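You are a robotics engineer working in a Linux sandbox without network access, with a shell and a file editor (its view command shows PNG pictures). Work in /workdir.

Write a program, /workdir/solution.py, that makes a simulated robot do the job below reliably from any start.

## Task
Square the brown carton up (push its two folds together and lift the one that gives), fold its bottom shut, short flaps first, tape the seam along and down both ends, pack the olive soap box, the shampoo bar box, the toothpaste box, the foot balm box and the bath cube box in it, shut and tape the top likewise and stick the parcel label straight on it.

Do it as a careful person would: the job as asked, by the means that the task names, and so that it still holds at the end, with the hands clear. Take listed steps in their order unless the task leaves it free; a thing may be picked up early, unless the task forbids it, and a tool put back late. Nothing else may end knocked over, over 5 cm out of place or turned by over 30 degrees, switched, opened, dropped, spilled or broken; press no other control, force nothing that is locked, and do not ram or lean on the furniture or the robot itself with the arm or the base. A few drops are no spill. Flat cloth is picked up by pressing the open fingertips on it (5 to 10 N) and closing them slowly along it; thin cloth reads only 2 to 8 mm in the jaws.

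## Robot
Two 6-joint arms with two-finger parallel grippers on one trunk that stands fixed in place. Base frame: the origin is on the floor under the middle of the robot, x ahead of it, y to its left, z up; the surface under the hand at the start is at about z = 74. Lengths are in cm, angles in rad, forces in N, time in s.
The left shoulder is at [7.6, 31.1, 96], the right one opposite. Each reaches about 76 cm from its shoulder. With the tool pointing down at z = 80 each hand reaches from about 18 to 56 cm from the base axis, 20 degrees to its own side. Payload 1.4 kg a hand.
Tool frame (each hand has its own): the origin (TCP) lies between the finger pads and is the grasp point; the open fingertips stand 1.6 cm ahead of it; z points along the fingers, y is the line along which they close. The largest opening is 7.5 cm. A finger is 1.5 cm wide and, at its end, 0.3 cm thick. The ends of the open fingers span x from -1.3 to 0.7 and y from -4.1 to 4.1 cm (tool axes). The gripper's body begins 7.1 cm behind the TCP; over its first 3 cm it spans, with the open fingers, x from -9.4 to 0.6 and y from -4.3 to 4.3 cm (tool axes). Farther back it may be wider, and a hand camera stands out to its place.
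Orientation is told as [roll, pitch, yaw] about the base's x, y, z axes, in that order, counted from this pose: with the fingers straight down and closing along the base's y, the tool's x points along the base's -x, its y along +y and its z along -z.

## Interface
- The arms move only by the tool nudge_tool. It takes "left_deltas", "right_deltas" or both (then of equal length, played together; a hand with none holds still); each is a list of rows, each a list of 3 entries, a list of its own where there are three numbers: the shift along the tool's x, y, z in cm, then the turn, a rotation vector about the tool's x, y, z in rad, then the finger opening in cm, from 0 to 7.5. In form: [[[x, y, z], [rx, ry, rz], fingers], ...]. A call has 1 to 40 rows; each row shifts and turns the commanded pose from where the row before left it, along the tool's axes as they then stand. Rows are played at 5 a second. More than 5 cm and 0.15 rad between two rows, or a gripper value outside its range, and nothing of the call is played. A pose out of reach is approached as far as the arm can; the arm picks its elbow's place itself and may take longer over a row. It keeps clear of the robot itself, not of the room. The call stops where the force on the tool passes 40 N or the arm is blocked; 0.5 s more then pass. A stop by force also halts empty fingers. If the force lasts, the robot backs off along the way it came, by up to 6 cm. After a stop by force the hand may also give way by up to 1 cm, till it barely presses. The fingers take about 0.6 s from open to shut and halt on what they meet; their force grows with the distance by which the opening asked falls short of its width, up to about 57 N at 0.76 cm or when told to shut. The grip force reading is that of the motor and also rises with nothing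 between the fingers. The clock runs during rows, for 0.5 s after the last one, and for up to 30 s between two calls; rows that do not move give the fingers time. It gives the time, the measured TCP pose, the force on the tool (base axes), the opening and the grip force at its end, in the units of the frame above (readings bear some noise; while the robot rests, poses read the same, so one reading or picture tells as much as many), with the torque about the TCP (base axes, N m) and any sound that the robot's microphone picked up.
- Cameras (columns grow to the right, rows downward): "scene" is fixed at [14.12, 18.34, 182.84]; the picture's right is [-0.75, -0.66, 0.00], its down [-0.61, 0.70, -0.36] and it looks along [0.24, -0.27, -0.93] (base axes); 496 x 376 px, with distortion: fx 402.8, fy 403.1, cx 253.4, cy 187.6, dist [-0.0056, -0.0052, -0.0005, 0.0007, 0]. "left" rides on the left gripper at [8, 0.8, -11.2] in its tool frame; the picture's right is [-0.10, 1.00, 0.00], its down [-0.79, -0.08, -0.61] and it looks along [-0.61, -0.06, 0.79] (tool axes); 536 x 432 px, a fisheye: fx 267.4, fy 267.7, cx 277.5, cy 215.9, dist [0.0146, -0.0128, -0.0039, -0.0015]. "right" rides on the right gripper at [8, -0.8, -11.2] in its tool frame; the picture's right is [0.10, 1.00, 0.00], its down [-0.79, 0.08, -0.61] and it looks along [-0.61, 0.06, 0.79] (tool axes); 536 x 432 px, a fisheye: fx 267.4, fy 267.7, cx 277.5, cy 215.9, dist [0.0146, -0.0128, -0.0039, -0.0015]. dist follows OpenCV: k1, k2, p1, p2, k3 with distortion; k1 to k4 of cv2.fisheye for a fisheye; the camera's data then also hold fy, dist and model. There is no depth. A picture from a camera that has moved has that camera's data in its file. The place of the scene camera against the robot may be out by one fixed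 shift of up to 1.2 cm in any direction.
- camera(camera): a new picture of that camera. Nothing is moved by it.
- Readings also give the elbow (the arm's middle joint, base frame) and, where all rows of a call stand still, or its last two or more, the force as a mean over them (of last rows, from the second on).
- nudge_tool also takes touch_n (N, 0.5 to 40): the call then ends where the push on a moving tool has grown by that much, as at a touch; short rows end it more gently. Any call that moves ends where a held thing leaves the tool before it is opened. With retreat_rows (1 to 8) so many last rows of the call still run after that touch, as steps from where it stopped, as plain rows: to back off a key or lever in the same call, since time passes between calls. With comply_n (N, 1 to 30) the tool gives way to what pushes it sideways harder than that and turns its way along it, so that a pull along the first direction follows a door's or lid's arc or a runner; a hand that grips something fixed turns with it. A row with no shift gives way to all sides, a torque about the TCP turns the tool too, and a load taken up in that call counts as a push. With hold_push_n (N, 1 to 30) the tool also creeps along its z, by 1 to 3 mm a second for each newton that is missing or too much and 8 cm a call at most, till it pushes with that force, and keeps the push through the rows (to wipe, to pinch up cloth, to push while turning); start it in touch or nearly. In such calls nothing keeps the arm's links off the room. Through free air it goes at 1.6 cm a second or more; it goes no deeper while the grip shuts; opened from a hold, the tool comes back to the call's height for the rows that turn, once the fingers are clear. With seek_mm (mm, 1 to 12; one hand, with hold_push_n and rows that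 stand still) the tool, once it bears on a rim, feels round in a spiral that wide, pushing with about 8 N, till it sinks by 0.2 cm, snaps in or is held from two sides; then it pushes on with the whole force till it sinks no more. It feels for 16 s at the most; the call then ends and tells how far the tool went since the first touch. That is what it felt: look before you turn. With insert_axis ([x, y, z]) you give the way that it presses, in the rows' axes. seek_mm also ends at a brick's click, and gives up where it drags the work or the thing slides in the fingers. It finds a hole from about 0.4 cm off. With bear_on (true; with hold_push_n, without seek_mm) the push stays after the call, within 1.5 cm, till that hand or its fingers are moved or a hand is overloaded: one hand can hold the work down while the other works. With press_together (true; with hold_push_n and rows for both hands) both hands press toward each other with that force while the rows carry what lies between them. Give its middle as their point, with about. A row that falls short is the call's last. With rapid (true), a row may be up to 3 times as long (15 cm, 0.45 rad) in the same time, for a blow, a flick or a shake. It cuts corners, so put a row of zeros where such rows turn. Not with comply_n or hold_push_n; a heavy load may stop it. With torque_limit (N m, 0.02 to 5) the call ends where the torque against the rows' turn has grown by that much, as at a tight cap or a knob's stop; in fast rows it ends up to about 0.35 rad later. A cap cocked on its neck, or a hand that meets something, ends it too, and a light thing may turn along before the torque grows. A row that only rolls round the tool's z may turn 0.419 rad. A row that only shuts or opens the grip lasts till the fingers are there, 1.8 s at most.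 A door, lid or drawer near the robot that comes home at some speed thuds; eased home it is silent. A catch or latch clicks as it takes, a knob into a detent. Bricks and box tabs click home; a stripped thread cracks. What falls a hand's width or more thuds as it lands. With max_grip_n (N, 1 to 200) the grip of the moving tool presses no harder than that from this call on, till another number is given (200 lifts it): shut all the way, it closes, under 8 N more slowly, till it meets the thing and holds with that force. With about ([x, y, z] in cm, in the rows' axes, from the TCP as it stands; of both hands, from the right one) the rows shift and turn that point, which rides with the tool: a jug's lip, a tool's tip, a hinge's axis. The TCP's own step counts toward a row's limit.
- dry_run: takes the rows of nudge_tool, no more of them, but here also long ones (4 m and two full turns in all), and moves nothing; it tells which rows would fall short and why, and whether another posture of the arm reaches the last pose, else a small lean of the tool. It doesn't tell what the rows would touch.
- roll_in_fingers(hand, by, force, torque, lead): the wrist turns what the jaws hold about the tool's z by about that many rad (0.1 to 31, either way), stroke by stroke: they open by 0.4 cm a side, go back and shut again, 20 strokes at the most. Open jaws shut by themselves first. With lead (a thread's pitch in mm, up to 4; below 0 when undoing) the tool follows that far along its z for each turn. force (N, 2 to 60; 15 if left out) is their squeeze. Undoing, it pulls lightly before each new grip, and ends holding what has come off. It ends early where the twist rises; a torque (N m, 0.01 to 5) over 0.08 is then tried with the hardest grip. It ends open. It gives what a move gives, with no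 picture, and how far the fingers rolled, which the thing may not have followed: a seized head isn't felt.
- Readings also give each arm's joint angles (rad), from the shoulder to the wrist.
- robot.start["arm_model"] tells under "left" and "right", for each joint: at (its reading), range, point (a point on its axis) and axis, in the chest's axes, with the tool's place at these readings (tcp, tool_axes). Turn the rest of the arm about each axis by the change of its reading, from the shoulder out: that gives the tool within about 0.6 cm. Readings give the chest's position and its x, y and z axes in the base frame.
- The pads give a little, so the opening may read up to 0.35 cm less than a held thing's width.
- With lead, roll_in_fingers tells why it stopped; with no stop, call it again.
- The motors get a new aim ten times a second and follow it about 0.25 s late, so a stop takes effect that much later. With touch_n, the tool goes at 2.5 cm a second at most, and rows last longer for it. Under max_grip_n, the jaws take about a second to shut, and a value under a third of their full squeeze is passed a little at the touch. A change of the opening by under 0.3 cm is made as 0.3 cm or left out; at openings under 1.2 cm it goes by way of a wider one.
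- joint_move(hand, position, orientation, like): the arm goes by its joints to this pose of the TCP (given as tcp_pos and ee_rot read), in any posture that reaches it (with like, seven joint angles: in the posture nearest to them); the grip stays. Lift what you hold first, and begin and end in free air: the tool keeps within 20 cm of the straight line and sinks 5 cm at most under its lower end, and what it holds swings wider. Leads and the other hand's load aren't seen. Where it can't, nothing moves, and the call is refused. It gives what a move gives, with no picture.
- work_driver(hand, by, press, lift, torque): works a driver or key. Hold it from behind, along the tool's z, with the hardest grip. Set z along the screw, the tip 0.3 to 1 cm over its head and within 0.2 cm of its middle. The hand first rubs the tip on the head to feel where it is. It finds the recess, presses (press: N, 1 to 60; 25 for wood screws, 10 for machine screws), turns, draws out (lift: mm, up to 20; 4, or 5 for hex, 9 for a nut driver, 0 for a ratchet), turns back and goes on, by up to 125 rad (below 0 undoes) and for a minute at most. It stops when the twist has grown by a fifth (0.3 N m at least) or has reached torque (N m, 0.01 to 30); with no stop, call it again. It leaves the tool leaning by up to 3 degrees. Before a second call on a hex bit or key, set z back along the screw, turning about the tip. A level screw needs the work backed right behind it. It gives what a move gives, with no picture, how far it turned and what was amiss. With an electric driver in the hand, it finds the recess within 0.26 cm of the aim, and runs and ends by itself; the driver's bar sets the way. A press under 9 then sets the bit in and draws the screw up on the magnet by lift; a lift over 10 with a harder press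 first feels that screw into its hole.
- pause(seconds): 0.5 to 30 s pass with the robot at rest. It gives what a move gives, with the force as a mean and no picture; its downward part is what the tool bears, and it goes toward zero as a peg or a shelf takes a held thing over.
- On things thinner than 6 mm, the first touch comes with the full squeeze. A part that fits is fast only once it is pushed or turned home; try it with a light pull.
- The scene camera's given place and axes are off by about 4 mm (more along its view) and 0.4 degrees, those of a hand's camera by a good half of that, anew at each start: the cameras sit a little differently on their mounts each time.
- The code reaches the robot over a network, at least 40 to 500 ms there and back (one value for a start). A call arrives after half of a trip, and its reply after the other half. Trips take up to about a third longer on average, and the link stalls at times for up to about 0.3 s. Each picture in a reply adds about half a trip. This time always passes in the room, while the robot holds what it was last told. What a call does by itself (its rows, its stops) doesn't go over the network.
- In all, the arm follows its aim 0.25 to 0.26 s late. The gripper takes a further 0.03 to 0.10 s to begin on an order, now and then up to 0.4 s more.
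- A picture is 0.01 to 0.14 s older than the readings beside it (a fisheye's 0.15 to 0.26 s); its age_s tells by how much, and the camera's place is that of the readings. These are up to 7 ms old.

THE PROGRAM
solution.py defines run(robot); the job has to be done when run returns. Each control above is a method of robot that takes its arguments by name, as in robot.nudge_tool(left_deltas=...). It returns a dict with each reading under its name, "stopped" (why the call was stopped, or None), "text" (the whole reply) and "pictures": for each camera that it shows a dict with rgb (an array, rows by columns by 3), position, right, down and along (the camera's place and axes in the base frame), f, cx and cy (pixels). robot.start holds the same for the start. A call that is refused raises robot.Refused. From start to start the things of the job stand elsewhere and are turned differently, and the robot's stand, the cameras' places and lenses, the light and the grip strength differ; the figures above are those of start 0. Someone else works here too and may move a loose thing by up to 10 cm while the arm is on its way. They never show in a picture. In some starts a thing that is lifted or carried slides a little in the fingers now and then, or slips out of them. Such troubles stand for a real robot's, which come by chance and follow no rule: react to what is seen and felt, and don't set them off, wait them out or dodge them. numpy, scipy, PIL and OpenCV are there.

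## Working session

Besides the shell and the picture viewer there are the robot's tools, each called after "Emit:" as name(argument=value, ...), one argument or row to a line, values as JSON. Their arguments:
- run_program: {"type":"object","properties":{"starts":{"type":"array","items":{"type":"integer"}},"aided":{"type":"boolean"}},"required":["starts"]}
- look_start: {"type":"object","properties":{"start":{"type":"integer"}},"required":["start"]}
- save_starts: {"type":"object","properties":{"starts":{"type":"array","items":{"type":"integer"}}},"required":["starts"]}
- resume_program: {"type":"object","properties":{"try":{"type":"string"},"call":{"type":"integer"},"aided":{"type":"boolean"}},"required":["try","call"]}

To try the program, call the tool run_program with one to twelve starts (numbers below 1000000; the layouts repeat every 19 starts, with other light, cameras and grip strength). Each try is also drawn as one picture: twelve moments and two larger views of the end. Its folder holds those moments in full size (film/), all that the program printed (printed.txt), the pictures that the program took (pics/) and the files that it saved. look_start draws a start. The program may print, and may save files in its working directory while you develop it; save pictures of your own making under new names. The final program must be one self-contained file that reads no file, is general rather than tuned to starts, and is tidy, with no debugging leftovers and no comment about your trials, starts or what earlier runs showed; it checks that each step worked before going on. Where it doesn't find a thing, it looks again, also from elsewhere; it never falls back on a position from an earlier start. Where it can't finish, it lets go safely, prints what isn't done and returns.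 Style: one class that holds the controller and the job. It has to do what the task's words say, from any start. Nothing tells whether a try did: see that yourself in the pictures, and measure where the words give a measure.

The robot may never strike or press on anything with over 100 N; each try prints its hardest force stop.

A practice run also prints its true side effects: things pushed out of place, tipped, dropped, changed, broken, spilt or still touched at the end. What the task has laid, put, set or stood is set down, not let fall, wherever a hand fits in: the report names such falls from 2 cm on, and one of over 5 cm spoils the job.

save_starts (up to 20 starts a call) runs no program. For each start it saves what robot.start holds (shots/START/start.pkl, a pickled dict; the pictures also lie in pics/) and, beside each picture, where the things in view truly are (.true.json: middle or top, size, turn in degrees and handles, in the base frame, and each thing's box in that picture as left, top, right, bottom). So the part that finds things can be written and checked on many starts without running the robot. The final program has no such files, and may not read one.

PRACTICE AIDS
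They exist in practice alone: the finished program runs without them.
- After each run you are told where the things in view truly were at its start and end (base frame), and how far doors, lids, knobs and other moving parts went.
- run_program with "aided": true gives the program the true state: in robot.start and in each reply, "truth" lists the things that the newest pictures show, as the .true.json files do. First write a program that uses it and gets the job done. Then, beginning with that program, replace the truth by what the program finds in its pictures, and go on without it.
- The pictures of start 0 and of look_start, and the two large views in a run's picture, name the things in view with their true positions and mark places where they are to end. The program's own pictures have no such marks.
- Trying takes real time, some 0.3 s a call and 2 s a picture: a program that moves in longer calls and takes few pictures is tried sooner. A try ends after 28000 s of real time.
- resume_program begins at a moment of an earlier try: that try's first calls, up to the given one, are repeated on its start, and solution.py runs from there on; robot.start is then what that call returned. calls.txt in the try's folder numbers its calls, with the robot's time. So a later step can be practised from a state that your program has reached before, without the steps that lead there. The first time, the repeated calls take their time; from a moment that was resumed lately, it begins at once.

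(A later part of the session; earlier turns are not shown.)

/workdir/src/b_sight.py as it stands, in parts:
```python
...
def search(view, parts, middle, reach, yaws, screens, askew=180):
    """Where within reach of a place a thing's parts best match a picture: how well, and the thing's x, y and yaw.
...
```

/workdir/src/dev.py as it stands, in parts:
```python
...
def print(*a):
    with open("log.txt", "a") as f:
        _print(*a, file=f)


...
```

```bash
cd /workdir && awk '/^== room/,0' runs/101_start319/log.txt | cut -c1-220 | head -90
```

```text
== room call 138 t=390
   cpu 77
   find[139s] flat 0.84/0.99/(0.0) (42 -12 -104) err (0.4 0.0 -0.2)
      still (1.00 0.00)
  T142 floor wall=2  ([43.6, -4.5, 74.2], -104.0, 0) 
       l: (-2.58 -0.13) f=(0.4 -1.6) r: (2.46 -0.04) f=(-0.3 -2.1)
  T146 met wall=2  ([43.7, -4.1, 74.2], -104.0, 0) 
       l: (-0.19 -0.07) f=(6.3 -1.2) r: (-0.23 0.71) f=(-5.3 0.3)
  T147 pop wall=14  ([43.8, -4.1, 74.2], -105.0, 0) 
       l: (0.76 0.05) f=(21.7 -0.1) r: (-1.11 4.35) f=(-21.6 -1.4)
   span (39.0 36.7)
  T150 up wall=96  ([43.8, -4.2, 74.4], -105.0, 1) 
      top 0 (1.00 0.00)
      top 0 (1.00 0.00)
   SEE[154] (42.5 -10.1 80.8) yaw -105 sh 42 fl (0 2 0 -8) agree 0.97 sup 0.96 (1.21 1.20) | err (0.4 0.3) yaw -0.1 sh -0.0  [43.6, -4.6, 74.2] | exp (0.2 0.2) 1 2
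   choose stand the carton up [(-2.13, 'left', ((7, -60, 40, 1), 27.084037517628545, (41.0, -4.0))), (-3.23, 'right', ((7, 30, 50, -1), 13.542018758814272, (38.0, -7.0)))]
      still (1.00 0.30)
  T160 gripped wall=41 bbf=-4 ltf=-1 ([45.4, -5.0, 81.4], -104.0, 35) 
       l: e=(-0.2 0.0 0.2) f=(0.8 -1.6 -1.0) g=0.3 
  T161 turned wall=54 bbf=-2 ltf=-1 ([31.6, -1.9, 89.3], -79.0, 94) 
       l: e=(-0.2 0.1 -0.4) f=(-0.6 -0.3 1.0) g=0.3 
  T162 down wall=54 bbf=-2 ltf=-1 ([32.2, -2.4, 87.3], -80.0, 90) 
       l: e=(-0.0 -0.3 0.7) f=(0.3 0.8 -1.6) g=0.3 
      top 1 (0.04 0.00)
      top 0 (0.08 0.00)
      top 1 (0.04 0.00)
      top 0 (0.12 0.00)
   SEE[166] (40.0 -5.9 87.1) yaw -80 sh 54 fl (1 -1 1 3) agree 0.80 sup 0.86 (1.01 0.09 0.98 -0.09) | err (0.4 -0.0) yaw -0.2 sh -0.0  [32.2, -2.4, 87.1] | exp (1.0 1.9) 2 -12
!! TROUBLE open 166 the carton is not in a shape that can be made out | None | see_carton < open_carton < attempt
Trouble: the carton is not in a shape that can be made out.
      top 1 (0.04 0.00)
      top 0 (0.06 0.00)
      top 0 (0.03 0.00)
      top 1 (0.04 0.00)
      top 0 (0.00 0.00)
      top 0 (0.00 0.00)
   SEE[167] (40.0 -5.9 87.1) yaw -80 sh 54 fl (1 -1 1 3) agree 0.79 sup 0.87 (1.01 0.08 0.05 0.98 -0.24 -0.23) | err (0.4 -0.0) yaw -0.2 sh -0.0  [32.2, -2.4, 87.1] | exp (1.0 1.9) 2 -12
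!! TROUBLE open 167 the carton is not in a shape that can be made out | None | see_carton < look_over < attempt
Trouble: the carton is not in a shape that can be made out.
      top 1 (0.04 0.00)
      top 0 (0.09 0.00)
      top 0 (0.03 0.00)
      top 1 (0.04 0.00)
      top 0 (0.00 0.00)
      top 0 (0.00 0.00)
   SEE[168] (40.0 -5.9 87.1) yaw -80 sh 54 fl (1 -1 1 3) agree 0.80 sup 0.86 (1.01 0.08 0.05 0.98 -0.24 -0.23) | err (0.4 -0.0) yaw -0.2 sh 0.0  [32.2, -2.4, 87.1] | exp (1.0 1.9) 2 -12
!! TROUBLE open 168 the carton is not in a shape that can be made out | None | see_carton < look_over < attempt
Trouble: the carton is not in a shape that can be made out.
      top 1 (0.04 0.00)
      top 0 (0.05 0.00)
      top 0 (0.03 0.00)
      top 1 (0.04 0.00)
      top 0 (0.00 0.00)
      top 0 (0.00 0.00)
   SEE[169] (40.0 -5.9 87.1) yaw -80 sh 54 fl (1 -1 1 3) agree 0.80 sup 0.87 (1.01 0.08 0.06 0.98 -0.24 -0.23) | err (0.4 -0.0) yaw -0.2 sh -0.0  [32.2, -2.4, 87.1] | exp (1.0 1.9) 2 -12
!! TROUBLE open 169 the carton is not in a shape that can be made out | None | see_carton < look_over < attempt
Trouble: the carton is not in a shape that can be made out.
      top 1 (0.04 0.00)
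      top 0 (0.06 0.00)
      top 0 (0.03 0.00)
      top 1 (0.04 0.00)
      top 0 (0.00 0.00)
      top 0 (0.00 0.00)
   SEE[170] (40.0 -5.9 87.1) yaw -80 sh 54 fl (1 -1 1 3) agree 0.79 sup 0.86 (1.01 0.08 0.05 0.98 -0.24 -0.23) | err (0.4 -0.0) yaw -0.2 sh 0.0  [32.2, -2.4, 87.1] | exp (1.0 1.9) 2 -12
!! TROUBLE open 170 the carton is not in a shape that can be made out | None | see_carton < look_over < attempt
Trouble: the carton is not in a shape that can be made out.
```

```bash
cd /workdir && sed -n 150,243p src/dev.py; ls -la runs/101_start319 runs/101_start333; cat w/see.py
```

```text
        return "err " + F([*e[:2], wrapped(e[2], 90 if name in ("shampoo bar box", "foot balm box") else 180 if name in (*BOXES, "label") else 360)])

    def dbg_found(self, name, view, score, support, pose):
        print(f"   find[{self.robot.n}{'h' if view.lens[3] else 's'}] {name[:7]} {self.__dict__.pop('score', 0):.2f}/{support:.2f}/{score} {F(pose, 0)} {self.off(name, pose)}")

    def dbg_thing(self, name, pose):
        print(f"   laid[{self.robot.n}] {name[:7]} {F(pose, 0)} {self.off(name, pose)}")

    def flap_angles(self):
        T = self.truth(quiet=True)
        c = T.get("brown carton", {})
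        return " ".join(f"{''.join(w[0] for w in k.split())}={t['now']:.0f}" for k, t in T.items() if k.endswith("flap") and abs(t["now"]) > 0.6 and ("top" in k) == bool(self.carton.shut)) + f" {c.get('centre', '')}"

    def dbg_carton(self, view, E, t, support, agree, scores):
        true = None
        try:
            true = self.true_carton(t)
            err = f"err {F((t.centre - true.centre)[:2])} yaw {wrapped(bearing(t.R[:, 0]) - bearing(true.R[:, 0]), 180):.1f} sh {t.shear - true.shear:.1f} {self.flap_angles()}"
        except Exception as e:
            err = repr(e)
        print(f"   SEE[{self.robot.n}] {F(t.centre)} yaw {bearing(t.R[:, 0]):.0f} sh {t.shear:.0f} fl {F(t.flaps, 0)} agree {agree:.2f} sup {support:.2f} {F(scores, 2)} | {err} | exp {F((E.centre - t.centre)[:2])} {wrapped(bearing(E.R[:, 0]) - bearing(t.R[:, 0]), 180):.0f} {E.shear - t.shear:.0f}")
        with open("cartons.pkl", "ab") as f:
            pickle.dump(plain((self.robot.n, view._replace(tint=None, light=None), E, t, true, self.blocks)), f)

    def dbg_label(self, what):
        top, d, n = self.seam()
        self.robot.camera(camera="scene" if what in ("over", "pressed", "left") else "right")
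        t = [t for t in self.robot.truth or [] if t["name"] == "parcel label"]
        print("     L", self.robot.n, what, [(F([(x["centre"] - top) @ v for v in (d, n, UP)]), round(wrapped(x["yaw"] + 90 - bearing(d), 180)), x["tilt"], x["foot_top_z"]) for x in t], self.opening("right"), F(self.felt("right")), self.last["stopped"] or "", *re.findall("heard.*", self.last["text"]))

    def dbg_trouble(self, e):
        print("!! TROUBLE", self.stage, self.robot.n, e, "|", self.last["stopped"], "|", " < ".join(f.name for f in traceback.extract_tb(e.__traceback__)[::-1][:4]))
        _print("trouble", self.stage, self.robot.n, e)

    def dbg_packed(self):
        self.truth("packed", "left"); self.true_boxes()

    def nearest(self, hand, aim, names=("walls", "short flaps", "long flaps")):
        tool = self.tool_balls(hand, aim.gap)
        cen, rad = arm_balls(self.arms[hand], self.solved(hand, [aim])[0][0], tool)
        d, nm, k, i = min(((block_distance(b, cen) - rad).min(), nm, k, (block_distance(b, cen) - rad).argmin()) for nm in names for k, b in enumerate(self.blocks[nm]))
        return f"{d:.1f} {nm[0]}{k} {F(tool[i - 13][:3], 0) if i >= 13 else i}"

    def true_boxes(self):
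        top, d, n = self.seam()
        for t in self.robot.truth or []:
            p = np.array(t.get("centre", [999, 0, 0])) - top
            if t["name"] in BOXES and np.linalg.norm(p[:2]) < 14:
                print("       ", t["name"][:8], F([p @ d, p @ n, t["centre"][2] - TABLE]), "yaw", round(wrapped(t["yaw"] - bearing(d), 180)), "tilt", t["tilt"], t["foot_top_z"])

    def mark(self, name):
        state = {k: v for k, v in self.__dict__.items() if k not in ("robot", "last")}
        with open(f"state_{name}.pkl", "wb") as f:
            pickle.dump((self.robot.n, name, plain(state), {k: v for k, v in self.last.items() if k not in ("pictures", "truth")}), f)
        print(f"== {name} call {self.robot.n} t={self.last['time_s']:.0f}")


def revive(x):
    kind, v = x
    if kind == "raw":
        return v
    if kind == "dict":
        return {k: revive(w) for k, w in v.items()}
    items = [revive(w) for w in v]
    return items if kind == "list" else tuple(items) if kind == "tuple" else globals()[kind](*items)


def make(robot, cls):
    if STATE:
        n, name, state, last = pickle.loads(zlib.decompress(base64.b64decode(STATE)))
        c = cls.__new__(cls)
        c.robot, c.last = Counting(robot, n), last
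        c.__dict__.update(sizes=dict(BOXES), parked=dict.fromkeys(SIDE, PARKED), creased=False, roller_offset=0.0, roller_trim=0.0, scene_shift=np.zeros(3), body_margin=0.0)
        c.__dict__.update(revive(state)); c.blocks.pop('robot', None)
        return c, name
    return cls(Counting(robot, 0)), None


NAMES = "survey room open fold1 tape1 turn p1 p2 p3 p4 p5 fold2 tape2 gun label".split()


def stages(robot, last="label"):
    c, stage = make(robot, Dev)
    import time
    for name, (_, step) in list(zip(NAMES, c.steps()))[NAMES.index(stage) + 1 if stage else 0:NAMES.index(last) + 1]:
        c.stage = name
        try:
            if not c.attempt(step):
                _print("gave up", name); return c
        except Exception:
            print(traceback.format_exc()); _print("crash", name, c.robot.n); return c
        c.mark(name); print("   cpu", round(time.process_time()))
    _print("done")
    return c
runs/101_start319:
total 2320
drwxr-xr-x   2 agent agent    4096 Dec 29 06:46 .
drwxr-xr-x 201 agent agent    4096 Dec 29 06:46 ..
-rw-r--r--   1 agent agent    3548 Jan  1  1970 calls.txt
-rw-r--r--   1 agent agent   77378 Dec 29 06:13 cartons.pkl
-rw-r--r--   1 agent agent 1221159 Jan  1  1970 film.png
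-rw-r--r--   1 agent agent   10369 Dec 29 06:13 log.txt
-rw-r--r--   1 agent agent  816445 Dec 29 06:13 looks.pkl
-rw-r--r--   1 agent agent     406 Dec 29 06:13 printed.txt
-rw-r--r--   1 agent agent  165177 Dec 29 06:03 solution.py
-rw-r--r--   1 agent agent   29460 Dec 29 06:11 state_room.pkl
-rw-r--r--   1 agent agent   23873 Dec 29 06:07 state_survey.pkl

runs/101_start333:
total 3964
drwxr-xr-x   2 agent agent    4096 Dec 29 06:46 .
drwxr-xr-x 201 agent agent    4096 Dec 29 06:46 ..
-rw-r--r--   1 agent agent   12408 Jan  1  1970 calls.txt
-rw-r--r--   1 agent agent  375140 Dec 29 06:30 cartons.pkl
-rw-r--r--   1 agent agent 1036216 Jan  1  1970 film.png
-rw-r--r--   1 agent agent   38675 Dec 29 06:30 log.txt
-rw-r--r--   1 agent agent 1951119 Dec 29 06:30 looks.pkl
-rw-r--r--   1 agent agent     354 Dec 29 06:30 printed.txt
-rw-r--r--   1 agent agent  165177 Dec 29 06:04 solution.py
-rw-r--r--   1 agent agent   31822 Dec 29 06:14 state_fold1.pkl
-rw-r--r--   1 agent agent   31920 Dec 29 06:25 state_fold2.pkl
-rw-r--r--   1 agent agent   31802 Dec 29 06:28 state_gun.pkl
-rw-r--r--   1 agent agent   31836 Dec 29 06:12 state_open.pkl
-rw-r--r--   1 agent agent   31691 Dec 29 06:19 state_p1.pkl
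-rw-r--r--   1 agent agent   31697 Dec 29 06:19 state_p2.pkl
-rw-r--r--   1 agent agent   31736 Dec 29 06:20 state_p3.pkl
-rw-r--r--   1 agent agent   31741 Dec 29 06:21 state_p4.pkl
-rw-r--r--   1 agent agent   31724 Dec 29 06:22 state_p5.pkl
-rw-r--r--   1 agent agent   31749 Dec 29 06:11 state_room.pkl
-rw-r--r--   1 agent agent   24854 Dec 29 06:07 state_survey.pkl
-rw-r--r--   1 agent agent   31747 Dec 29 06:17 state_tape1.pkl
-rw-r--r--   1 agent agent   31783 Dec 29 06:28 state_tape2.pkl
-rw-r--r--   1 agent agent   31680 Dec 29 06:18 state_turn.pkl
"""see.py cols scale run:call[:x0,y0,x1,y1] ... (run may be left out after the first)"""
from vis import *
ims=[]; run=None
for a in sys.argv[3:]:
    p=a.split(':')
    if '_' in p[0]: run=p.pop(0).replace('_','_start')
    im=cv2.imread(pic_of(run,int(p[0])))
    if len(p)>1: c=[int(v) for v in p[1].split(',')]; im=im[c[1]:c[3],c[0]:c[2]]
    sc=float(sys.argv[2]); im=cv2.resize(im,None,fx=sc,fy=sc,interpolation=cv2.INTER_CUBIC if sc>1 else cv2.INTER_AREA)
    cv2.putText(im,run[-3:]+':'+p[0],(3,14),0,0.5,(0,255,255),1); ims.append(im)
sheet(ims,int(sys.argv[1]))
```

```bash
cd /workdir && awk '/^== gun/,0' runs/101_start333/log.txt | cut -c1-220 | head -60
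```

```text
== gun call 529 t=1361
   cpu 106
   find[531s] feeder 0.68/0.91/(-0.0) (72 -40 0) err (0.7 0.1 0.0)
   find[533h] feeder 0.00/0.88/(-0.0) (72 -40 1) err (1.0 0.1 0.6)
   choose lay the label [(-0.52, 'right', ((5, 34, -1, 9), 1, -1, 0))]
   find[535h] feeder 0.00/0.76/(0.2) (71 -40 1) err (0.5 0.1 0.7)
   !! near right 0.3 feeder in take_label<stick_label<attempt
   !! near right -0.2 feeder in fingers<take_label<stick_label
     L 539 pinched [('(-44.6 -10.4 -1.8)', 34, 9, [81.5, 84.1])] 0.04 (4.9 -0.7 -3.7) 
   !! near right 0.1 feeder in take_label<stick_label<attempt
     L 541 peeled [('(-35.1 -16.0 6.1)', 33, 46, [86.8, 94.6])] 0.04 (-2.6 0.7 1.6) 
   choose lay the label [(-0.05, 'right', (1, -1))]
      still (1.00 0.27)
     L 544 over [('(-1.8 3.7 7.1)', -1, 46, [87.8, 95.7])] 0.04 (-0.8 0.3 0.6) 
     L 546 laid [('(-0.7 3.8 1.0)', -1, 0, [84.4, 86.7])] 0.04 (0.1 0.6 -0.2) 
     L 549 left [('(-0.4 3.7 -0.1)', -1, 0, [84.4, 84.6])] 1.55 (-1.8 1.3 1.3) 
   find[551s] label 0.71/1.00/(0.0) (43 -4 146) err (0.3 0.1 0.3)
   choose press the label on [(-0.63, 'left', (0, -20)), (-0.0, 'right', (0, 0))]
      still (1.00 0.27)
     L 556 pressed [('(-0.4 3.7 -0.1)', -1, 0, [84.4, 84.5])] 3.96 (-0.0 -0.4 0.8) 
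   SEE[558] (40.0 -6.9 79.3) yaw -33 sh 90 fl (91 86 90 97) agree 0.74 sup 0.96 (0.98 0.95) | err (0.6 -0.1) yaw 0.8 sh -0.0  [44.0, -0.1, 79.2] | exp (0.0 -0.0) -0 0
!! TROUBLE label 558 the carton is not in a shape that can be made out | None | see_carton < stick_label < attempt
Trouble: the carton is not in a shape that can be made out.
      top 1 (0.73 0.30)
      top 1 (0.73 0.30)
   SEE[559] (40.0 -6.9 79.3) yaw -33 sh 90 fl (91 86 90 97) agree 0.74 sup 0.97 (0.98 0.61 0.89 0.94 0.93 0.96 0.96 0.95 0.58 0.86 0.91 0.90 0.93 0.93) | err (0.6 -0.1) yaw 0.8 sh -0.0  [44.0, -0.1, 79.2] | exp (0.0 -0.0
!! TROUBLE label 559 the carton is not in a shape that can be made out | None | see_carton < look_over < attempt
Trouble: the carton is not in a shape that can be made out.
      top 1 (0.74 0.30)
      top 1 (0.74 0.30)
   SEE[560] (40.0 -6.9 79.3) yaw -33 sh 90 fl (91 87 90 97) agree 0.74 sup 0.96 (0.98 0.61 0.90 0.94 0.93 0.96 0.96 0.95 0.58 0.87 0.91 0.90 0.93 0.93) | err (0.5 -0.1) yaw 0.8 sh -0.0  [44.0, -0.1, 79.2] | exp (0.0 -0.0
!! TROUBLE label 560 the carton is not in a shape that can be made out | None | see_carton < look_over < attempt
Trouble: the carton is not in a shape that can be made out.
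      top 1 (0.73 0.30)
      top 1 (0.73 0.30)
   SEE[561] (40.0 -6.9 79.3) yaw -33 sh 90 fl (90 86 90 97) agree 0.74 sup 0.95 (0.97 0.61 0.89 0.94 0.93 0.96 0.95 0.94 0.58 0.86 0.91 0.90 0.93 0.92) | err (0.6 -0.1) yaw 0.8 sh -0.0  [44.0, -0.1, 79.2] | exp (0.0 -0.0
!! TROUBLE label 561 the carton is not in a shape that can be made out | None | see_carton < look_over < attempt
Trouble: the carton is not in a shape that can be made out.
      top 1 (0.73 0.30)
      top 1 (0.73 0.30)
   SEE[562] (40.0 -7.0 79.3) yaw -33 sh 90 fl (90 86 90 97) agree 0.74 sup 0.96 (0.98 0.61 0.89 0.94 0.93 0.96 0.96 0.95 0.58 0.86 0.91 0.90 0.93 0.93) | err (0.6 -0.1) yaw 0.9 sh -0.0  [44.0, -0.1, 79.2] | exp (0.0 -0.0
!! TROUBLE label 562 the carton is not in a shape that can be made out | None | see_carton < look_over < attempt
Trouble: the carton is not in a shape that can be made out.
```

View /workdir/runs/101_start319/film.png

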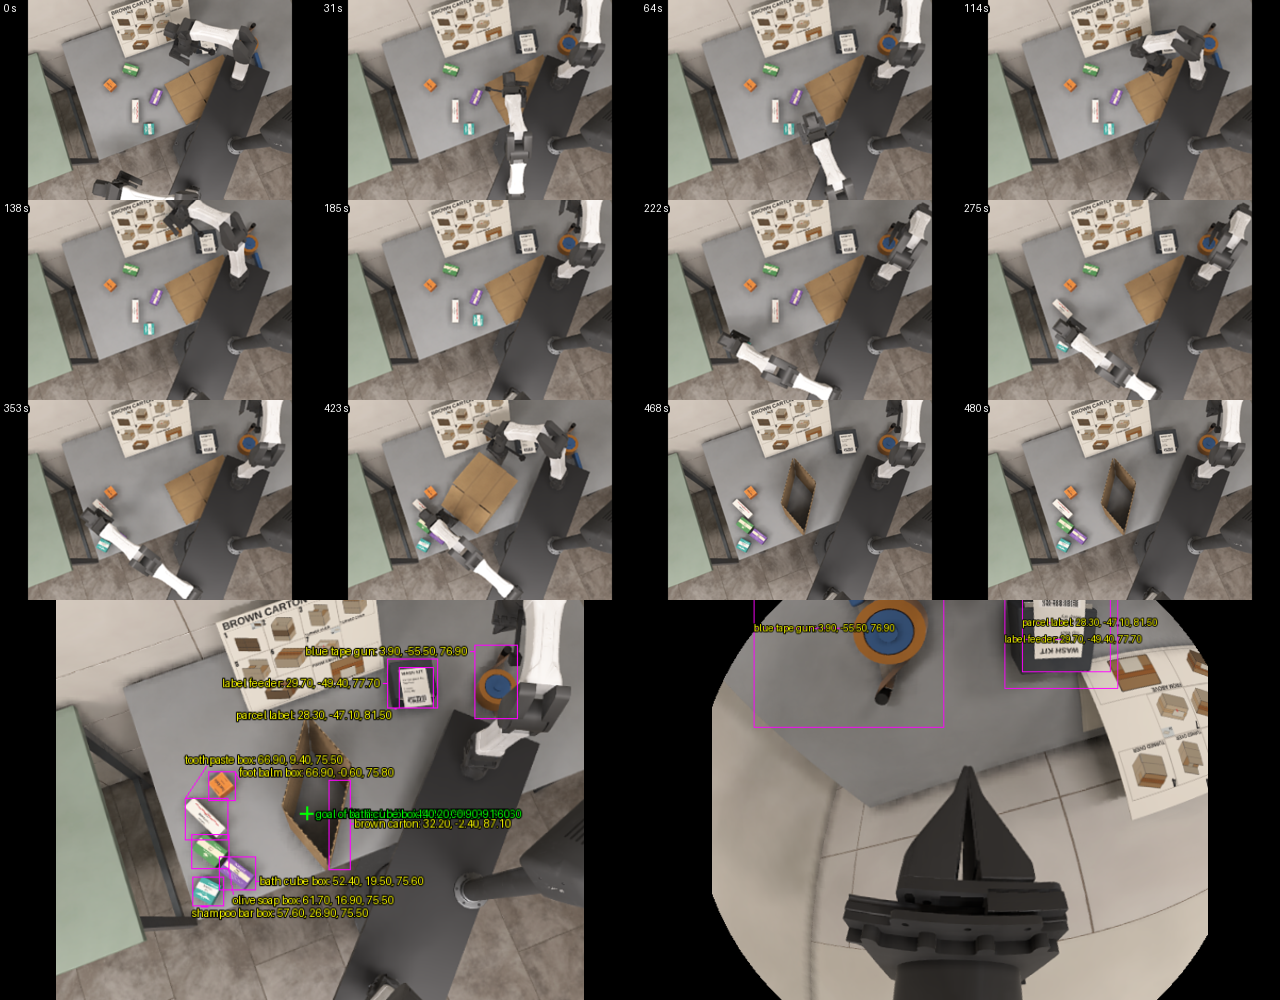

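```bash
cd /workdir && cat src/b_sight.py
```

```text
# ---- pictures ----
# A picture: its tint (log of red and of blue over green) and its light (log), both against the table's grey;
# the camera's place, axes (columns: right, down, along) and lens; the balls that cover the robot's arms.
View = namedtuple("View", "tint light position R lens balls")
TINTS = {"card": (0.21, -0.32), "tape": (0.42, -0.60), "handle": (-0.30, 0.32), "olive soap box": (-0.38, -0.41),
         "shampoo bar box": (-0.44, -0.04), "foot balm box": (0.52, -0.70), "bath cube box": (0.26, 0.47)}
SHEET = Block(np.array([8.6, 0.0, 86.1]), turned([0, 1, 0], 35.6), np.array([0.1, 21.0, 14.85]))  # the leaflet


def developed(picture, balls):
    logs = np.log(cv2.GaussianBlur(np.asarray(picture["rgb"], np.float32), (0, 0), 0.6) + 6)
    tint, light = logs[..., [0, 2]] - logs[..., [1]], logs.mean(-1)
    u, _, v = np.linalg.svd(np.column_stack([picture[axis] for axis in ("right", "down", "along")]))
    lens = (np.array([picture["f"], picture.get("fy", picture["f"])]), np.array([picture["cx"], picture["cy"]]),
            np.array(picture.get("dist", np.zeros(5)), float), picture.get("model") == "fisheye")
    view = View(tint, light, np.array(picture["position"], float), u @ v, lens, balls)
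    pale = (light > 3.9) & (np.abs(tint - [0.05, -0.07]).max(-1) < 0.16)
    if not lens[3]:
        pale &= shadow_of(view, [level_block(48, -12, TABLE, (56, 120, 0))]) > 0
    counts, reds, blues = np.histogram2d(*tint[pale].T, bins=60, range=[[-0.3, 0.3]] * 2)
    red, blue = np.unravel_index(ndimage.gaussian_filter(counts, 1.5).argmax(), counts.shape)
    tint -= np.array([reds[red], blues[blue]], np.float32) + 0.005
    grey = pale & (np.abs(tint).max(-1) < 0.04)
    return view._replace(tint=tint, light=light - (np.median(light[grey]) if grey.any() else 4.8))


def through_lens(lens, local):
    """The pixels of points that are given in the camera's axes."""
    focal, centre, k, fisheye = lens
    if fisheye:
        r = np.hypot(local[..., 0], local[..., 1]) + 1e-9
        angle = np.minimum(np.arctan2(r, local[..., 2]), 1.35)
        return local[..., :2] * (angle * np.polyval([*k[3::-1], 1], angle ** 2) / r)[..., None] * focal + centre
    x, y = (np.clip(local[..., axis] / np.maximum(local[..., 2], 1e-3), -1.5, 1.5) for axis in (0, 1))
    rr = x * x + y * y
    stretch = 1 + rr * (k[0] + rr * (k[1] + rr * k[4])) + 2 * k[2] * y + 2 * k[3] * x
    return np.stack([x * stretch + k[3] * rr, y * stretch + k[2] * rr], -1) * focal + centre


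def project(view, points):
    return through_lens(view.lens, (points - view.position) @ view.R)


def sight_lines(view, pixels):
    focal, centre, _, fisheye = view.lens
    flat = (pixels - centre) / focal
    for _ in range(4):
        r = np.linalg.norm(flat, axis=-1, keepdims=True) + 1e-9
        local = np.concatenate([flat * np.sin(r) / r, np.cos(r)] if fisheye else [flat, 1 + 0 * r], -1)
        flat = flat + (pixels - through_lens(view.lens, local)) / focal
    return unit(local) @ view.R.T


def at_height(view, pixels, z):
    lines = sight_lines(view, np.asarray(pixels, float))
    return view.position + lines * (z - view.position[2]) / np.minimum(lines[..., 2:], -0.05)


def sampled(image, pixels, outside=0.0):
    return ndimage.map_coordinates(image, np.moveaxis(pixels[..., ::-1], -1, 0), order=1, cval=outside)


def likeness(view, colour):
    """How much each pixel has of a colour, from 0 to 1."""
    if colour == "white":
        return np.clip((view.light - 0.05) / 0.3, 0, 1) * (np.abs(view.tint).max(-1) < 0.22)
    if colour == "pale":
        steps, size = np.uint8(np.clip(60 * view.light + 180, 0, 255)), 161 if view.lens[3] else 45
        around = np.maximum(cv2.medianBlur(steps, size), cv2.morphologyEx(steps, cv2.MORPH_OPEN, np.ones((size // 2,) * 2)))
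        shade = np.clip(((np.float32(steps) - around) / 60 - 0.05) / 0.25, 0, 1) * (np.abs(view.tint).max(-1) < 0.16)
        return cv2.morphologyEx(shade, cv2.MORPH_CLOSE, np.ones((size // 30 * 2 + 1,) * 2))
    if colour == "print":
        paper = np.float32(likeness(view, "white"))
        sheet = cv2.morphologyEx(paper, cv2.MORPH_CLOSE, cv2.getStructuringElement(cv2.MORPH_ELLIPSE, (21, 21)))
        return sheet * np.clip(cv2.GaussianBlur(sheet - paper, (0, 0), 12) / 0.08 - 0.6, 0, 1)
    if colour == "dark":
        return np.clip((-0.3 - view.light) / 0.5, 0, 1)
    tint = np.array(TINTS[colour], np.float32)
    share = view.tint @ tint / (tint @ tint)
    astray = np.abs(view.tint @ [-tint[1], tint[0]]) / (tint @ tint) / np.maximum(share, 0.5)
    return np.clip(1.25 * share - 0.15, 0, 1) * np.clip(2.2 - 4 * astray, 0, 1)


def first_hits(blocks, eye, lines):
    """For each sight line: how far it goes, the block that it meets (-1: none), and the normal of that face."""
    centres, axes, halves = (np.array(part) for part in zip(*blocks))
    origins = np.einsum("mi,mij->mj", eye - centres, axes)
    ways = np.einsum("ni,mij->nmj", lines, axes) + 1e-12
    spans = np.abs(halves / ways)
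    entries = -origins / ways - spans
    far = entries.max(-1)
    far[(far > (entries + 2 * spans).min(-1)) | (far < 0)] = 1e4
    rows, met = np.arange(len(lines)), far.argmin(1)
    return far[rows, met], np.where(far[rows, met] < 1e4, met, -1), axes[met, :, entries[rows, met].argmax(-1)]


def in_sight(view, points, screens=()):
    """Which points lie in the picture and are hidden neither by the arms nor by these blocks."""
    pixels, off = project(view, points), points - view.position
    far, size = np.linalg.norm(off, axis=1), np.array(view.light.shape[::-1])
    seen = (pixels > 3).all(1) & (pixels < size - 4).all(1) & (off @ view.R[:, 2] > 0.45 * far)
    centres, radii = view.balls[:, :3] - view.position, view.balls[:, 3]
    ahead = unit(off) @ centres.T
    seen &= ~((ahead > 0) & (ahead < far[:, None]) & (dot(centres, centres) - ahead ** 2 < radii ** 2)).any(1)
    return seen & (first_hits(screens, view.position, unit(off))[0] > far - 0.3) if len(screens) else seen


def visible_edges(view, blocks, colours, screens):
    """Points on the edges that show: their blocks, their places in them, the way across each edge in the picture,
    and whether that way leads out of the block's colour."""
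    owners, places, ways = [], [], []
    for owner, block in enumerate(blocks):
        step = 5 * np.linalg.norm(block.centre - view.position) / view.lens[0][0]
        for axis in np.flatnonzero(block.half > 0.3 * step):
            count = int(min(2 * block.half[axis] / step + 2, 24))
            grid = np.meshgrid(*(np.linspace(-1, 1, 2 * count + 1)[1::2] if k == axis else (-1, 1) for k in range(3)))
            places.append(np.stack(grid, -1).reshape(-1, 3))
            owners += [owner] * 4 * count
            ways += [block.R[:, axis]] * 4 * count
    owners, places = np.array(owners), np.vstack(places)
    points = placed(blocks, owners, places)
    pixels, far = project(view, points), np.linalg.norm(points - view.position, axis=1)
    along = project(view, points + 0.1 * np.array(ways)) - pixels
    across = unit(along[:, ::-1] * [1, -1] + 1e-9)
    (far_a, a, face_a), (far_b, b, face_b) = (
        first_hits(blocks, view.position, sight_lines(view, pixels + side * 0.3 * across)) for side in (1, -1))
    kinds = np.array([*colours, ""])
    rim = (kinds[a] == kinds[owners]) != (kinds[b] == kinds[owners])
    fold = (a >= 0) & (b >= 0) & ((np.abs(dot(face_a, face_b)) < 0.9) | (np.abs(far_a - far_b) > 1.5))
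    keep = (rim | fold) & (np.minimum(far_a, far_b) > far - 0.6) & in_sight(view, points, screens)
    return owners[keep], places[keep], (across * np.where(kinds[a] == kinds[owners], -1, 1)[:, None])[keep], rim[keep]


def placed(blocks, owners, places):
    centres, axes, halves = (np.array(part)[owners] for part in zip(*blocks))
    return centres + np.einsum("nij,nj->ni", axes, places * halves)


Fit = namedtuple("Fit", "values covariance support count")


def fit_edges(model, colours, mean, spread, screens=(), folds=0.5, rounds=5):
    """The values at which a model's edges lie on those of a picture. `model` gives the view and blocks of these
    colours for any values, which are known beforehand by their mean and spread."""
    values = mean = np.asarray(mean, float)
    prior, shades = np.diag(np.square(spread)), {colour: likeness(model(mean)[0], colour) for colour in set(colours)}
    steps, known = 0.02 * np.sqrt(np.diag(prior)), np.linalg.inv(prior)
    for level in np.geomspace(1.0, 0.06, rounds):
        view, blocks = model(values)
        owners, places, across, rim = visible_edges(view, blocks, colours, screens)
        if len(owners) < 8:
            return Fit(mean, prior, 0.0, 0)
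        points = placed(blocks, owners, places)
        pixels, far = project(view, points), np.median(np.linalg.norm(points - view.position, axis=1))
        shifts = [model(values + step) for step in np.diag(steps)]
        levers = np.column_stack([dot(project(v, placed(b, owners, places)) - pixels, across) for v, b in shifts]) / steps
        widths = np.clip(level * np.sqrt(dot(levers @ prior, levers)), 1.0, 25.0)
        offsets = np.arange(-int(2.5 * widths.max()) - 3, int(2.5 * widths.max()) + 3.1, 0.5)
        line = pixels[:, None] + offsets[:, None] * across[:, None]
        strength = np.abs(ndimage.gaussian_filter1d(sampled(view.light, line), 1.5, order=1))
        strength = folds * strength / (strength + 0.04) * (strength / ndimage.maximum_filter1d(strength + 1e-6, 7)) ** 2
        for colour, shade in shades.items():
            mine = rim & (np.array(colours)[owners] == colour)
            fall = np.maximum(-ndimage.gaussian_filter1d(sampled(shade, line[mine]), 2.0, order=1), 0)
            strength[mine] = np.minimum(fall / 0.11, 1.3) ** 2 + 0.4 * strength[mine]
        change = np.zeros(len(mean))
        for narrowing in np.geomspace(1.0, 0.4, 8):
            width = np.maximum(widths * narrowing, 0.9)[:, None]
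            mass = strength ** 2 * np.exp(-0.5 * ((offsets - (levers @ change)[:, None]) / width) ** 2)
            total = mass.sum(1) + 1e-9
            weights = total / (total + 0.8) / (1.5 * (width[:, 0] ** 2 + 0.2))
            covariance = np.linalg.inv(levers.T * weights @ levers + known)
            change = covariance @ (levers.T @ (weights * (mass @ offsets) / total) + known @ (mean - values))
        values = values + change
        near = np.abs(offsets - (levers @ change)[:, None]) < max(1.1, 0.17 * view.lens[0][0] / far)
        support, count = np.minimum((strength * near).max(1), 0.7)[rim].sum() / 0.7 / max(rim.sum(), 1), int(rim.sum())
    return Fit(values, covariance, support, count)


def level_block(x, y, z, size, yaw=0.0):
    return Block(np.array([x, y, z], float), turned(UP, yaw), np.array(size, float) / 2)


def moved(blocks, x, y, yaw, z=0.0):
    R = turned(UP, yaw)
    return [Block(R @ block.centre + [x, y, z], R @ block.R, block.half) for block in blocks]


def stances(name):
    """The length, width and height of a box for each face that it may have come to rest on."""
    if name not in BOXES or name == "toothpaste box":
        return [BOXES.get(name)]
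    long, wide, thick = BOXES[name]
    return [(long, wide, thick), (long, thick, wide), (wide, thick, long)][:2 + (long > 6)]


def looks_of(name, size=None):
    """A thing's parts by colour, from the lowest up, as it lies at the origin."""
    if name == "toothpaste box":
        return [("pale", [level_block(0, 0, TABLE + BOXES[name][2], (*BOXES[name][:2], 0.02))])]
    if name in BOXES:
        return [(name, bulk_of(name, size))]
    if name == "gun":
        roll, hub = ([level_block(3.7, 1.05, z, (wide, 0.27 * wide, high), yaw) for yaw in range(0, 180, 30)]
                     for wide, z, high in ((10.4, 76.9, 4.9), (6.9, 79.4, 0.1)))
        handle = [level_block(-8.9, -1.66, 76.9, size) for size in ((12.8, 2.2, 2.5), (12.8, 1.4, 3.3))]
        return [("handle", handle), ("tape", roll), ("handle", hub)]
    if name == "feeder":
        return [("dark", [level_block(2.6, 0, 77.7, (11.8, 12, 7.4))]), ("white", [level_block(0, 0, 81.5, LABEL)])]
    if name == "label":
        return [("white", [level_block(0, 0, TABLE + 2 * HINGE[1] + CARD, LABEL)])]
    if name == "leaflet":
        return [("print", [SHEET])]
    return [("card", [level_block(0, 0, 74.5, (39, 26, 1.0))])]


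def bulk_of(name, size=None):
    """The room that a thing takes up, as it lies at the origin."""
    if name in BOXES:
        size = size or BOXES[name]
        return [level_block(0, 0, TABLE + size[2] / 2, size)]
    if name == "leaflet":
        return [Block(np.array([8.6, 0.0, 86.1]), turned([0, 1, 0], 35.6), np.array([1.8, 22.5, 17.0]))]
    nose = [level_block(11.5, -3.6, 76.9, (7.6, 4.0, 5.8), -20)] if name == "gun" else []
    return [block for _, blocks in looks_of(name) for block in blocks][:8] + nose


def onto(view, points, z):
    """Where the sight lines to these points meet a level plane."""
    return view.position + (points - view.position) * (z - view.position[2]) / np.minimum(points[..., 2:] - view.position[2], -3)


def from_above(view, image, z, middle, reach, screens):
    """A picture laid onto a level plane, three pixels a centimetre, and where the table is in sight through it."""
    across = np.arange(-reach, reach, 1 / 3)
    points = np.stack(np.broadcast_arrays(middle[0] + across, middle[1] + across[:, None], z), -1)
    seen = in_sight(view, onto(view, points[1::3, 1::3].reshape(-1, 3), TABLE), screens).reshape(len(points[1::3]), -1)
    seen = cv2.resize(seen.astype(np.float32), points.shape[:2], interpolation=cv2.INTER_NEAREST)
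    return cv2.remap(image.astype(np.float32), project(view, points).astype(np.float32), None, cv2.INTER_LINEAR), seen


def search(view, parts, middle, reach, yaws, screens, askew=180):
    """Where within reach of a place a thing's parts best match a picture: how well, and the thing's x, y and yaw.
    It faces the robot to within `askew` degrees."""
    z = parts[-1][1][0].centre[2]

    def shadows(blocks, yaw):
        return [onto(view, corners([block]), z)[:, :2] - middle for block in moved(blocks, *middle, yaw)]

    radius = min(int(max(np.abs(shadows(blocks, yaw)).max() for _, blocks in parts for yaw in yaws)) + 3, 60)
    across = np.arange(-reach - radius, reach + radius, 1 / 3)
    bearings = np.degrees(np.arctan2(middle[1] + across[:, None], middle[0] + across))
    nearness = np.hypot(across[:, None], across) / reach
    layers = [from_above(view, likeness(view, colour), z, middle, reach + radius, screens) for colour, _ in parts]
    found = []
    for yaw in yaws:
        score, masks = 0, np.zeros((len(parts), 6 * radius + 1, 6 * radius + 1), np.uint8)
        for mask, (_, blocks) in zip(masks, parts):
            for shadow in shadows(blocks, yaw):
                cv2.fillConvexPoly(mask, cv2.convexHull(np.int32(24 * (shadow + radius))), 1, shift=3)
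        for k, (shade, seen) in enumerate(layers):
            ring = cv2.dilate(masks[k], cv2.getStructuringElement(cv2.MORPH_ELLIPSE, (11, 11)))
            alike = masks[[j > k or colour == parts[k][0] for j, (colour, _) in enumerate(parts)]]
            for sign, kernel in ((1, masks[k] & ~masks[k + 1:].any(0)), (-1, ring & ~alike.any(0))):
                total, weight = (cv2.filter2D(layer, -1, np.float32(kernel / max(kernel.sum(), 1)), borderType=cv2.BORDER_CONSTANT)
                                 for layer in (shade * seen, seen))
                score = score + sign * (total + 0.02 * (1 - sign)) / (weight + 0.04) * np.clip(2.5 * weight, 0, 1)
        score *= (np.abs(wrapped(bearings - yaw)) <= askew) * (nearness <= 1) * (1 - 0.1 * nearness ** 2)
        row, column = np.unravel_index(score.argmax(), score.shape)
        found.append((float(score.max()) / len(parts), middle[0] + across[column], middle[1] + across[row], yaw))
    return max(found)


def table_outline(view, known, yaw):
    """The corners of what shows of the table, or is known to lie on it; of a rectangle round that, if its yaw is known."""
    grey = (np.abs(cv2.GaussianBlur(view.tint, (0, 0), 1.5)).max(-1) < 0.035) & (np.abs(view.light + 0.13) < 0.35)
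    shade, seen = from_above(view, grey, TABLE, (45, -10), 70, ())
    regions = ndimage.label(ndimage.binary_opening(shade * seen > 0.5, iterations=5))[0]
    largest = regions == 1 + np.bincount(regions.ravel())[1:].argmax()
    points = np.array([*np.argwhere(largest)[:, ::-1] / 3 + [45 - 70, -10 - 70], *known])
    if yaw is not None:
        axes = turned(UP, yaw)[:2, :2]
        points = np.array(list(itertools.product(*zip((points @ axes).min(0), (points @ axes).max(0))))) @ axes.T
    return cv2.convexHull(np.float32(points))


def shadow_of(view, blocks):
    """The pixels of the scene camera that these blocks cover."""
    mask = np.zeros(view.light.shape, np.uint8)
    for outline_ in project(view, corners(blocks)).reshape(-1, 8, 2):
        cv2.fillConvexPoly(mask, cv2.convexHull(np.int32(8 * outline_)), 1, shift=3)
    return mask


def card_evidence(view, others):
    """For each pixel of the scene camera: 1 where it shows the carton, -1 where it does not, 0 where there is no telling."""
    hidden = cv2.dilate(shadow_of(view, others), np.ones((5, 5), np.uint8))
    for pixel, ball in zip(project(view, view.balls[:, :3]), view.balls):
        size = view.lens[0][0] * ball[3] / max((ball[:3] - view.position) @ view.R[:, 2], 10)
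        cv2.circle(hidden, tuple(np.int32(pixel).tolist()), int(size), 1, -1)
    coloured = np.clip(np.linalg.norm(view.tint, axis=-1) / 0.1 - 2.2, 0, 1)
    return np.float32(2 * np.maximum(likeness(view, "card"), 0.75 * coloured) - 1) * (1 - hidden)


def match_carton(view, evidence, tube, reach):
    """Shifts a carton by up to `reach` to where it covers most of the evidence. Gives that sum, and the carton."""
    mask = shadow_of(view, panels(tube))
    x, y, wide, high = cv2.boundingRect(mask)
    if not wide:
        return -np.inf, tube
    slack = int(reach * view.lens[0][0] / np.linalg.norm(tube.centre - view.position))
    window = np.pad(evidence, slack)[y:y + high + 2 * slack, x:x + wide + 2 * slack]
    _, best, _, shift = cv2.minMaxLoc(cv2.matchTemplate(window, np.float32(mask[y:y + high, x:x + wide]), cv2.TM_CCORR))
    return best, tube._replace(centre=at_height(view, project(view, tube.centre) + shift - slack, tube.centre[2]))
```

```bash
cd /workdir && cat > /tmp/sees.py <<'E'
import re,glob
rows=[]
for f in sorted(glob.glob('runs/0[89]*/log.txt')+glob.glob('runs/1*/log.txt')):
    for l in open(f):
        m=re.search(r'SEE\[(\d+)\].*agree ([\d.]+) sup ([\d.]+) .*?\| err \(([-\d.]+) ([-\d.]+)\) yaw ([-\d.]+) sh ([-\d.]+)',l)
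        if m:
            n,a,s,x,y,yaw,sh=map(float,m.groups())
            rows.append((a,s,(x*x+y*y)**.5,yaw,sh,f.split('/')[1],int(n)))
print(len(rows))
seen=set()
for r in sorted(rows):
    if (r[0]<0.87 or r[2]>2 or abs(r[3])>4) and (r[5],round(r[0]*30)) not in seen:
        seen.add((r[5],round(r[0]*30))); print("a %.2f s %.2f e %.1f yaw %.1f sh %.1f %s %d"%r)
E
python3 /tmp/sees.py | head -70
```

```text
1498
a 0.74 s 0.95 e 0.6 yaw 0.8 sh -0.0 101_start333 561
a 0.78 s 0.88 e 0.3 yaw 1.0 sh 0.0 101_start338 174
a 0.79 s 0.74 e 1.1 yaw 1.0 sh 0.1 087_start307 335
a 0.79 s 0.86 e 0.4 yaw -0.2 sh 0.0 101_start319 170
a 0.79 s 0.88 e 0.4 yaw 1.1 sh 0.0 101_start338 176
a 0.81 s 1.00 e 0.5 yaw 0.5 sh 0.1 095_start311 577
a 0.82 s 0.98 e 0.8 yaw -0.5 sh -0.1 086_start366 363
a 0.83 s 0.68 e 4.9 yaw 0.7 sh -0.0 089_start323 273
a 0.83 s 0.73 e 0.2 yaw 0.1 sh 0.0 101_start336 144
a 0.84 s 0.82 e 0.3 yaw 0.1 sh 0.0 101_start333 144
a 0.84 s 0.84 e 1.2 yaw 0.7 sh 0.0 080_start231 332
a 0.85 s 0.70 e 10.3 yaw 9.7 sh -0.0 089_start311 276
a 0.85 s 0.73 e 1.7 yaw 0.5 sh 0.2 087_start308 357
a 0.85 s 0.74 e 0.4 yaw 0.4 sh 0.0 080_start233 402
a 0.85 s 0.80 e 0.8 yaw 0.3 sh 0.0 086_start318 384
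a 0.85 s 0.89 e 1.4 yaw -0.4 sh -0.9 089_start309 568
a 0.86 s 0.84 e 0.9 yaw 0.7 sh 0.5 087_start306 350
a 0.86 s 0.84 e 1.5 yaw 0.0 sh 0.2 087_start313 357
a 0.86 s 0.89 e 1.6 yaw 0.8 sh 0.5 087_start304 362
a 0.86 s 0.99 e 0.8 yaw -0.2 sh 0.2 087_start302 685
a 0.88 s 0.79 e 2.4 yaw -0.1 sh 0.1 080_start231 286
a 0.92 s 0.90 e 4.3 yaw 0.5 sh -0.0 086_start311 288
a 0.93 s 0.65 e 8.6 yaw 0.4 sh -0.0 089_start323 283
a 0.94 s 0.78 e 2.2 yaw 0.7 sh 0.5 080_start240 378
a 0.95 s 0.81 e 12.2 yaw 0.2 sh -0.0 089_start311 256
a 0.96 s 0.72 e 4.4 yaw -1.4 sh -0.0 086_start311 248
a 0.96 s 0.96 e 8.3 yaw 0.1 sh 0.0 080_start236 310
```

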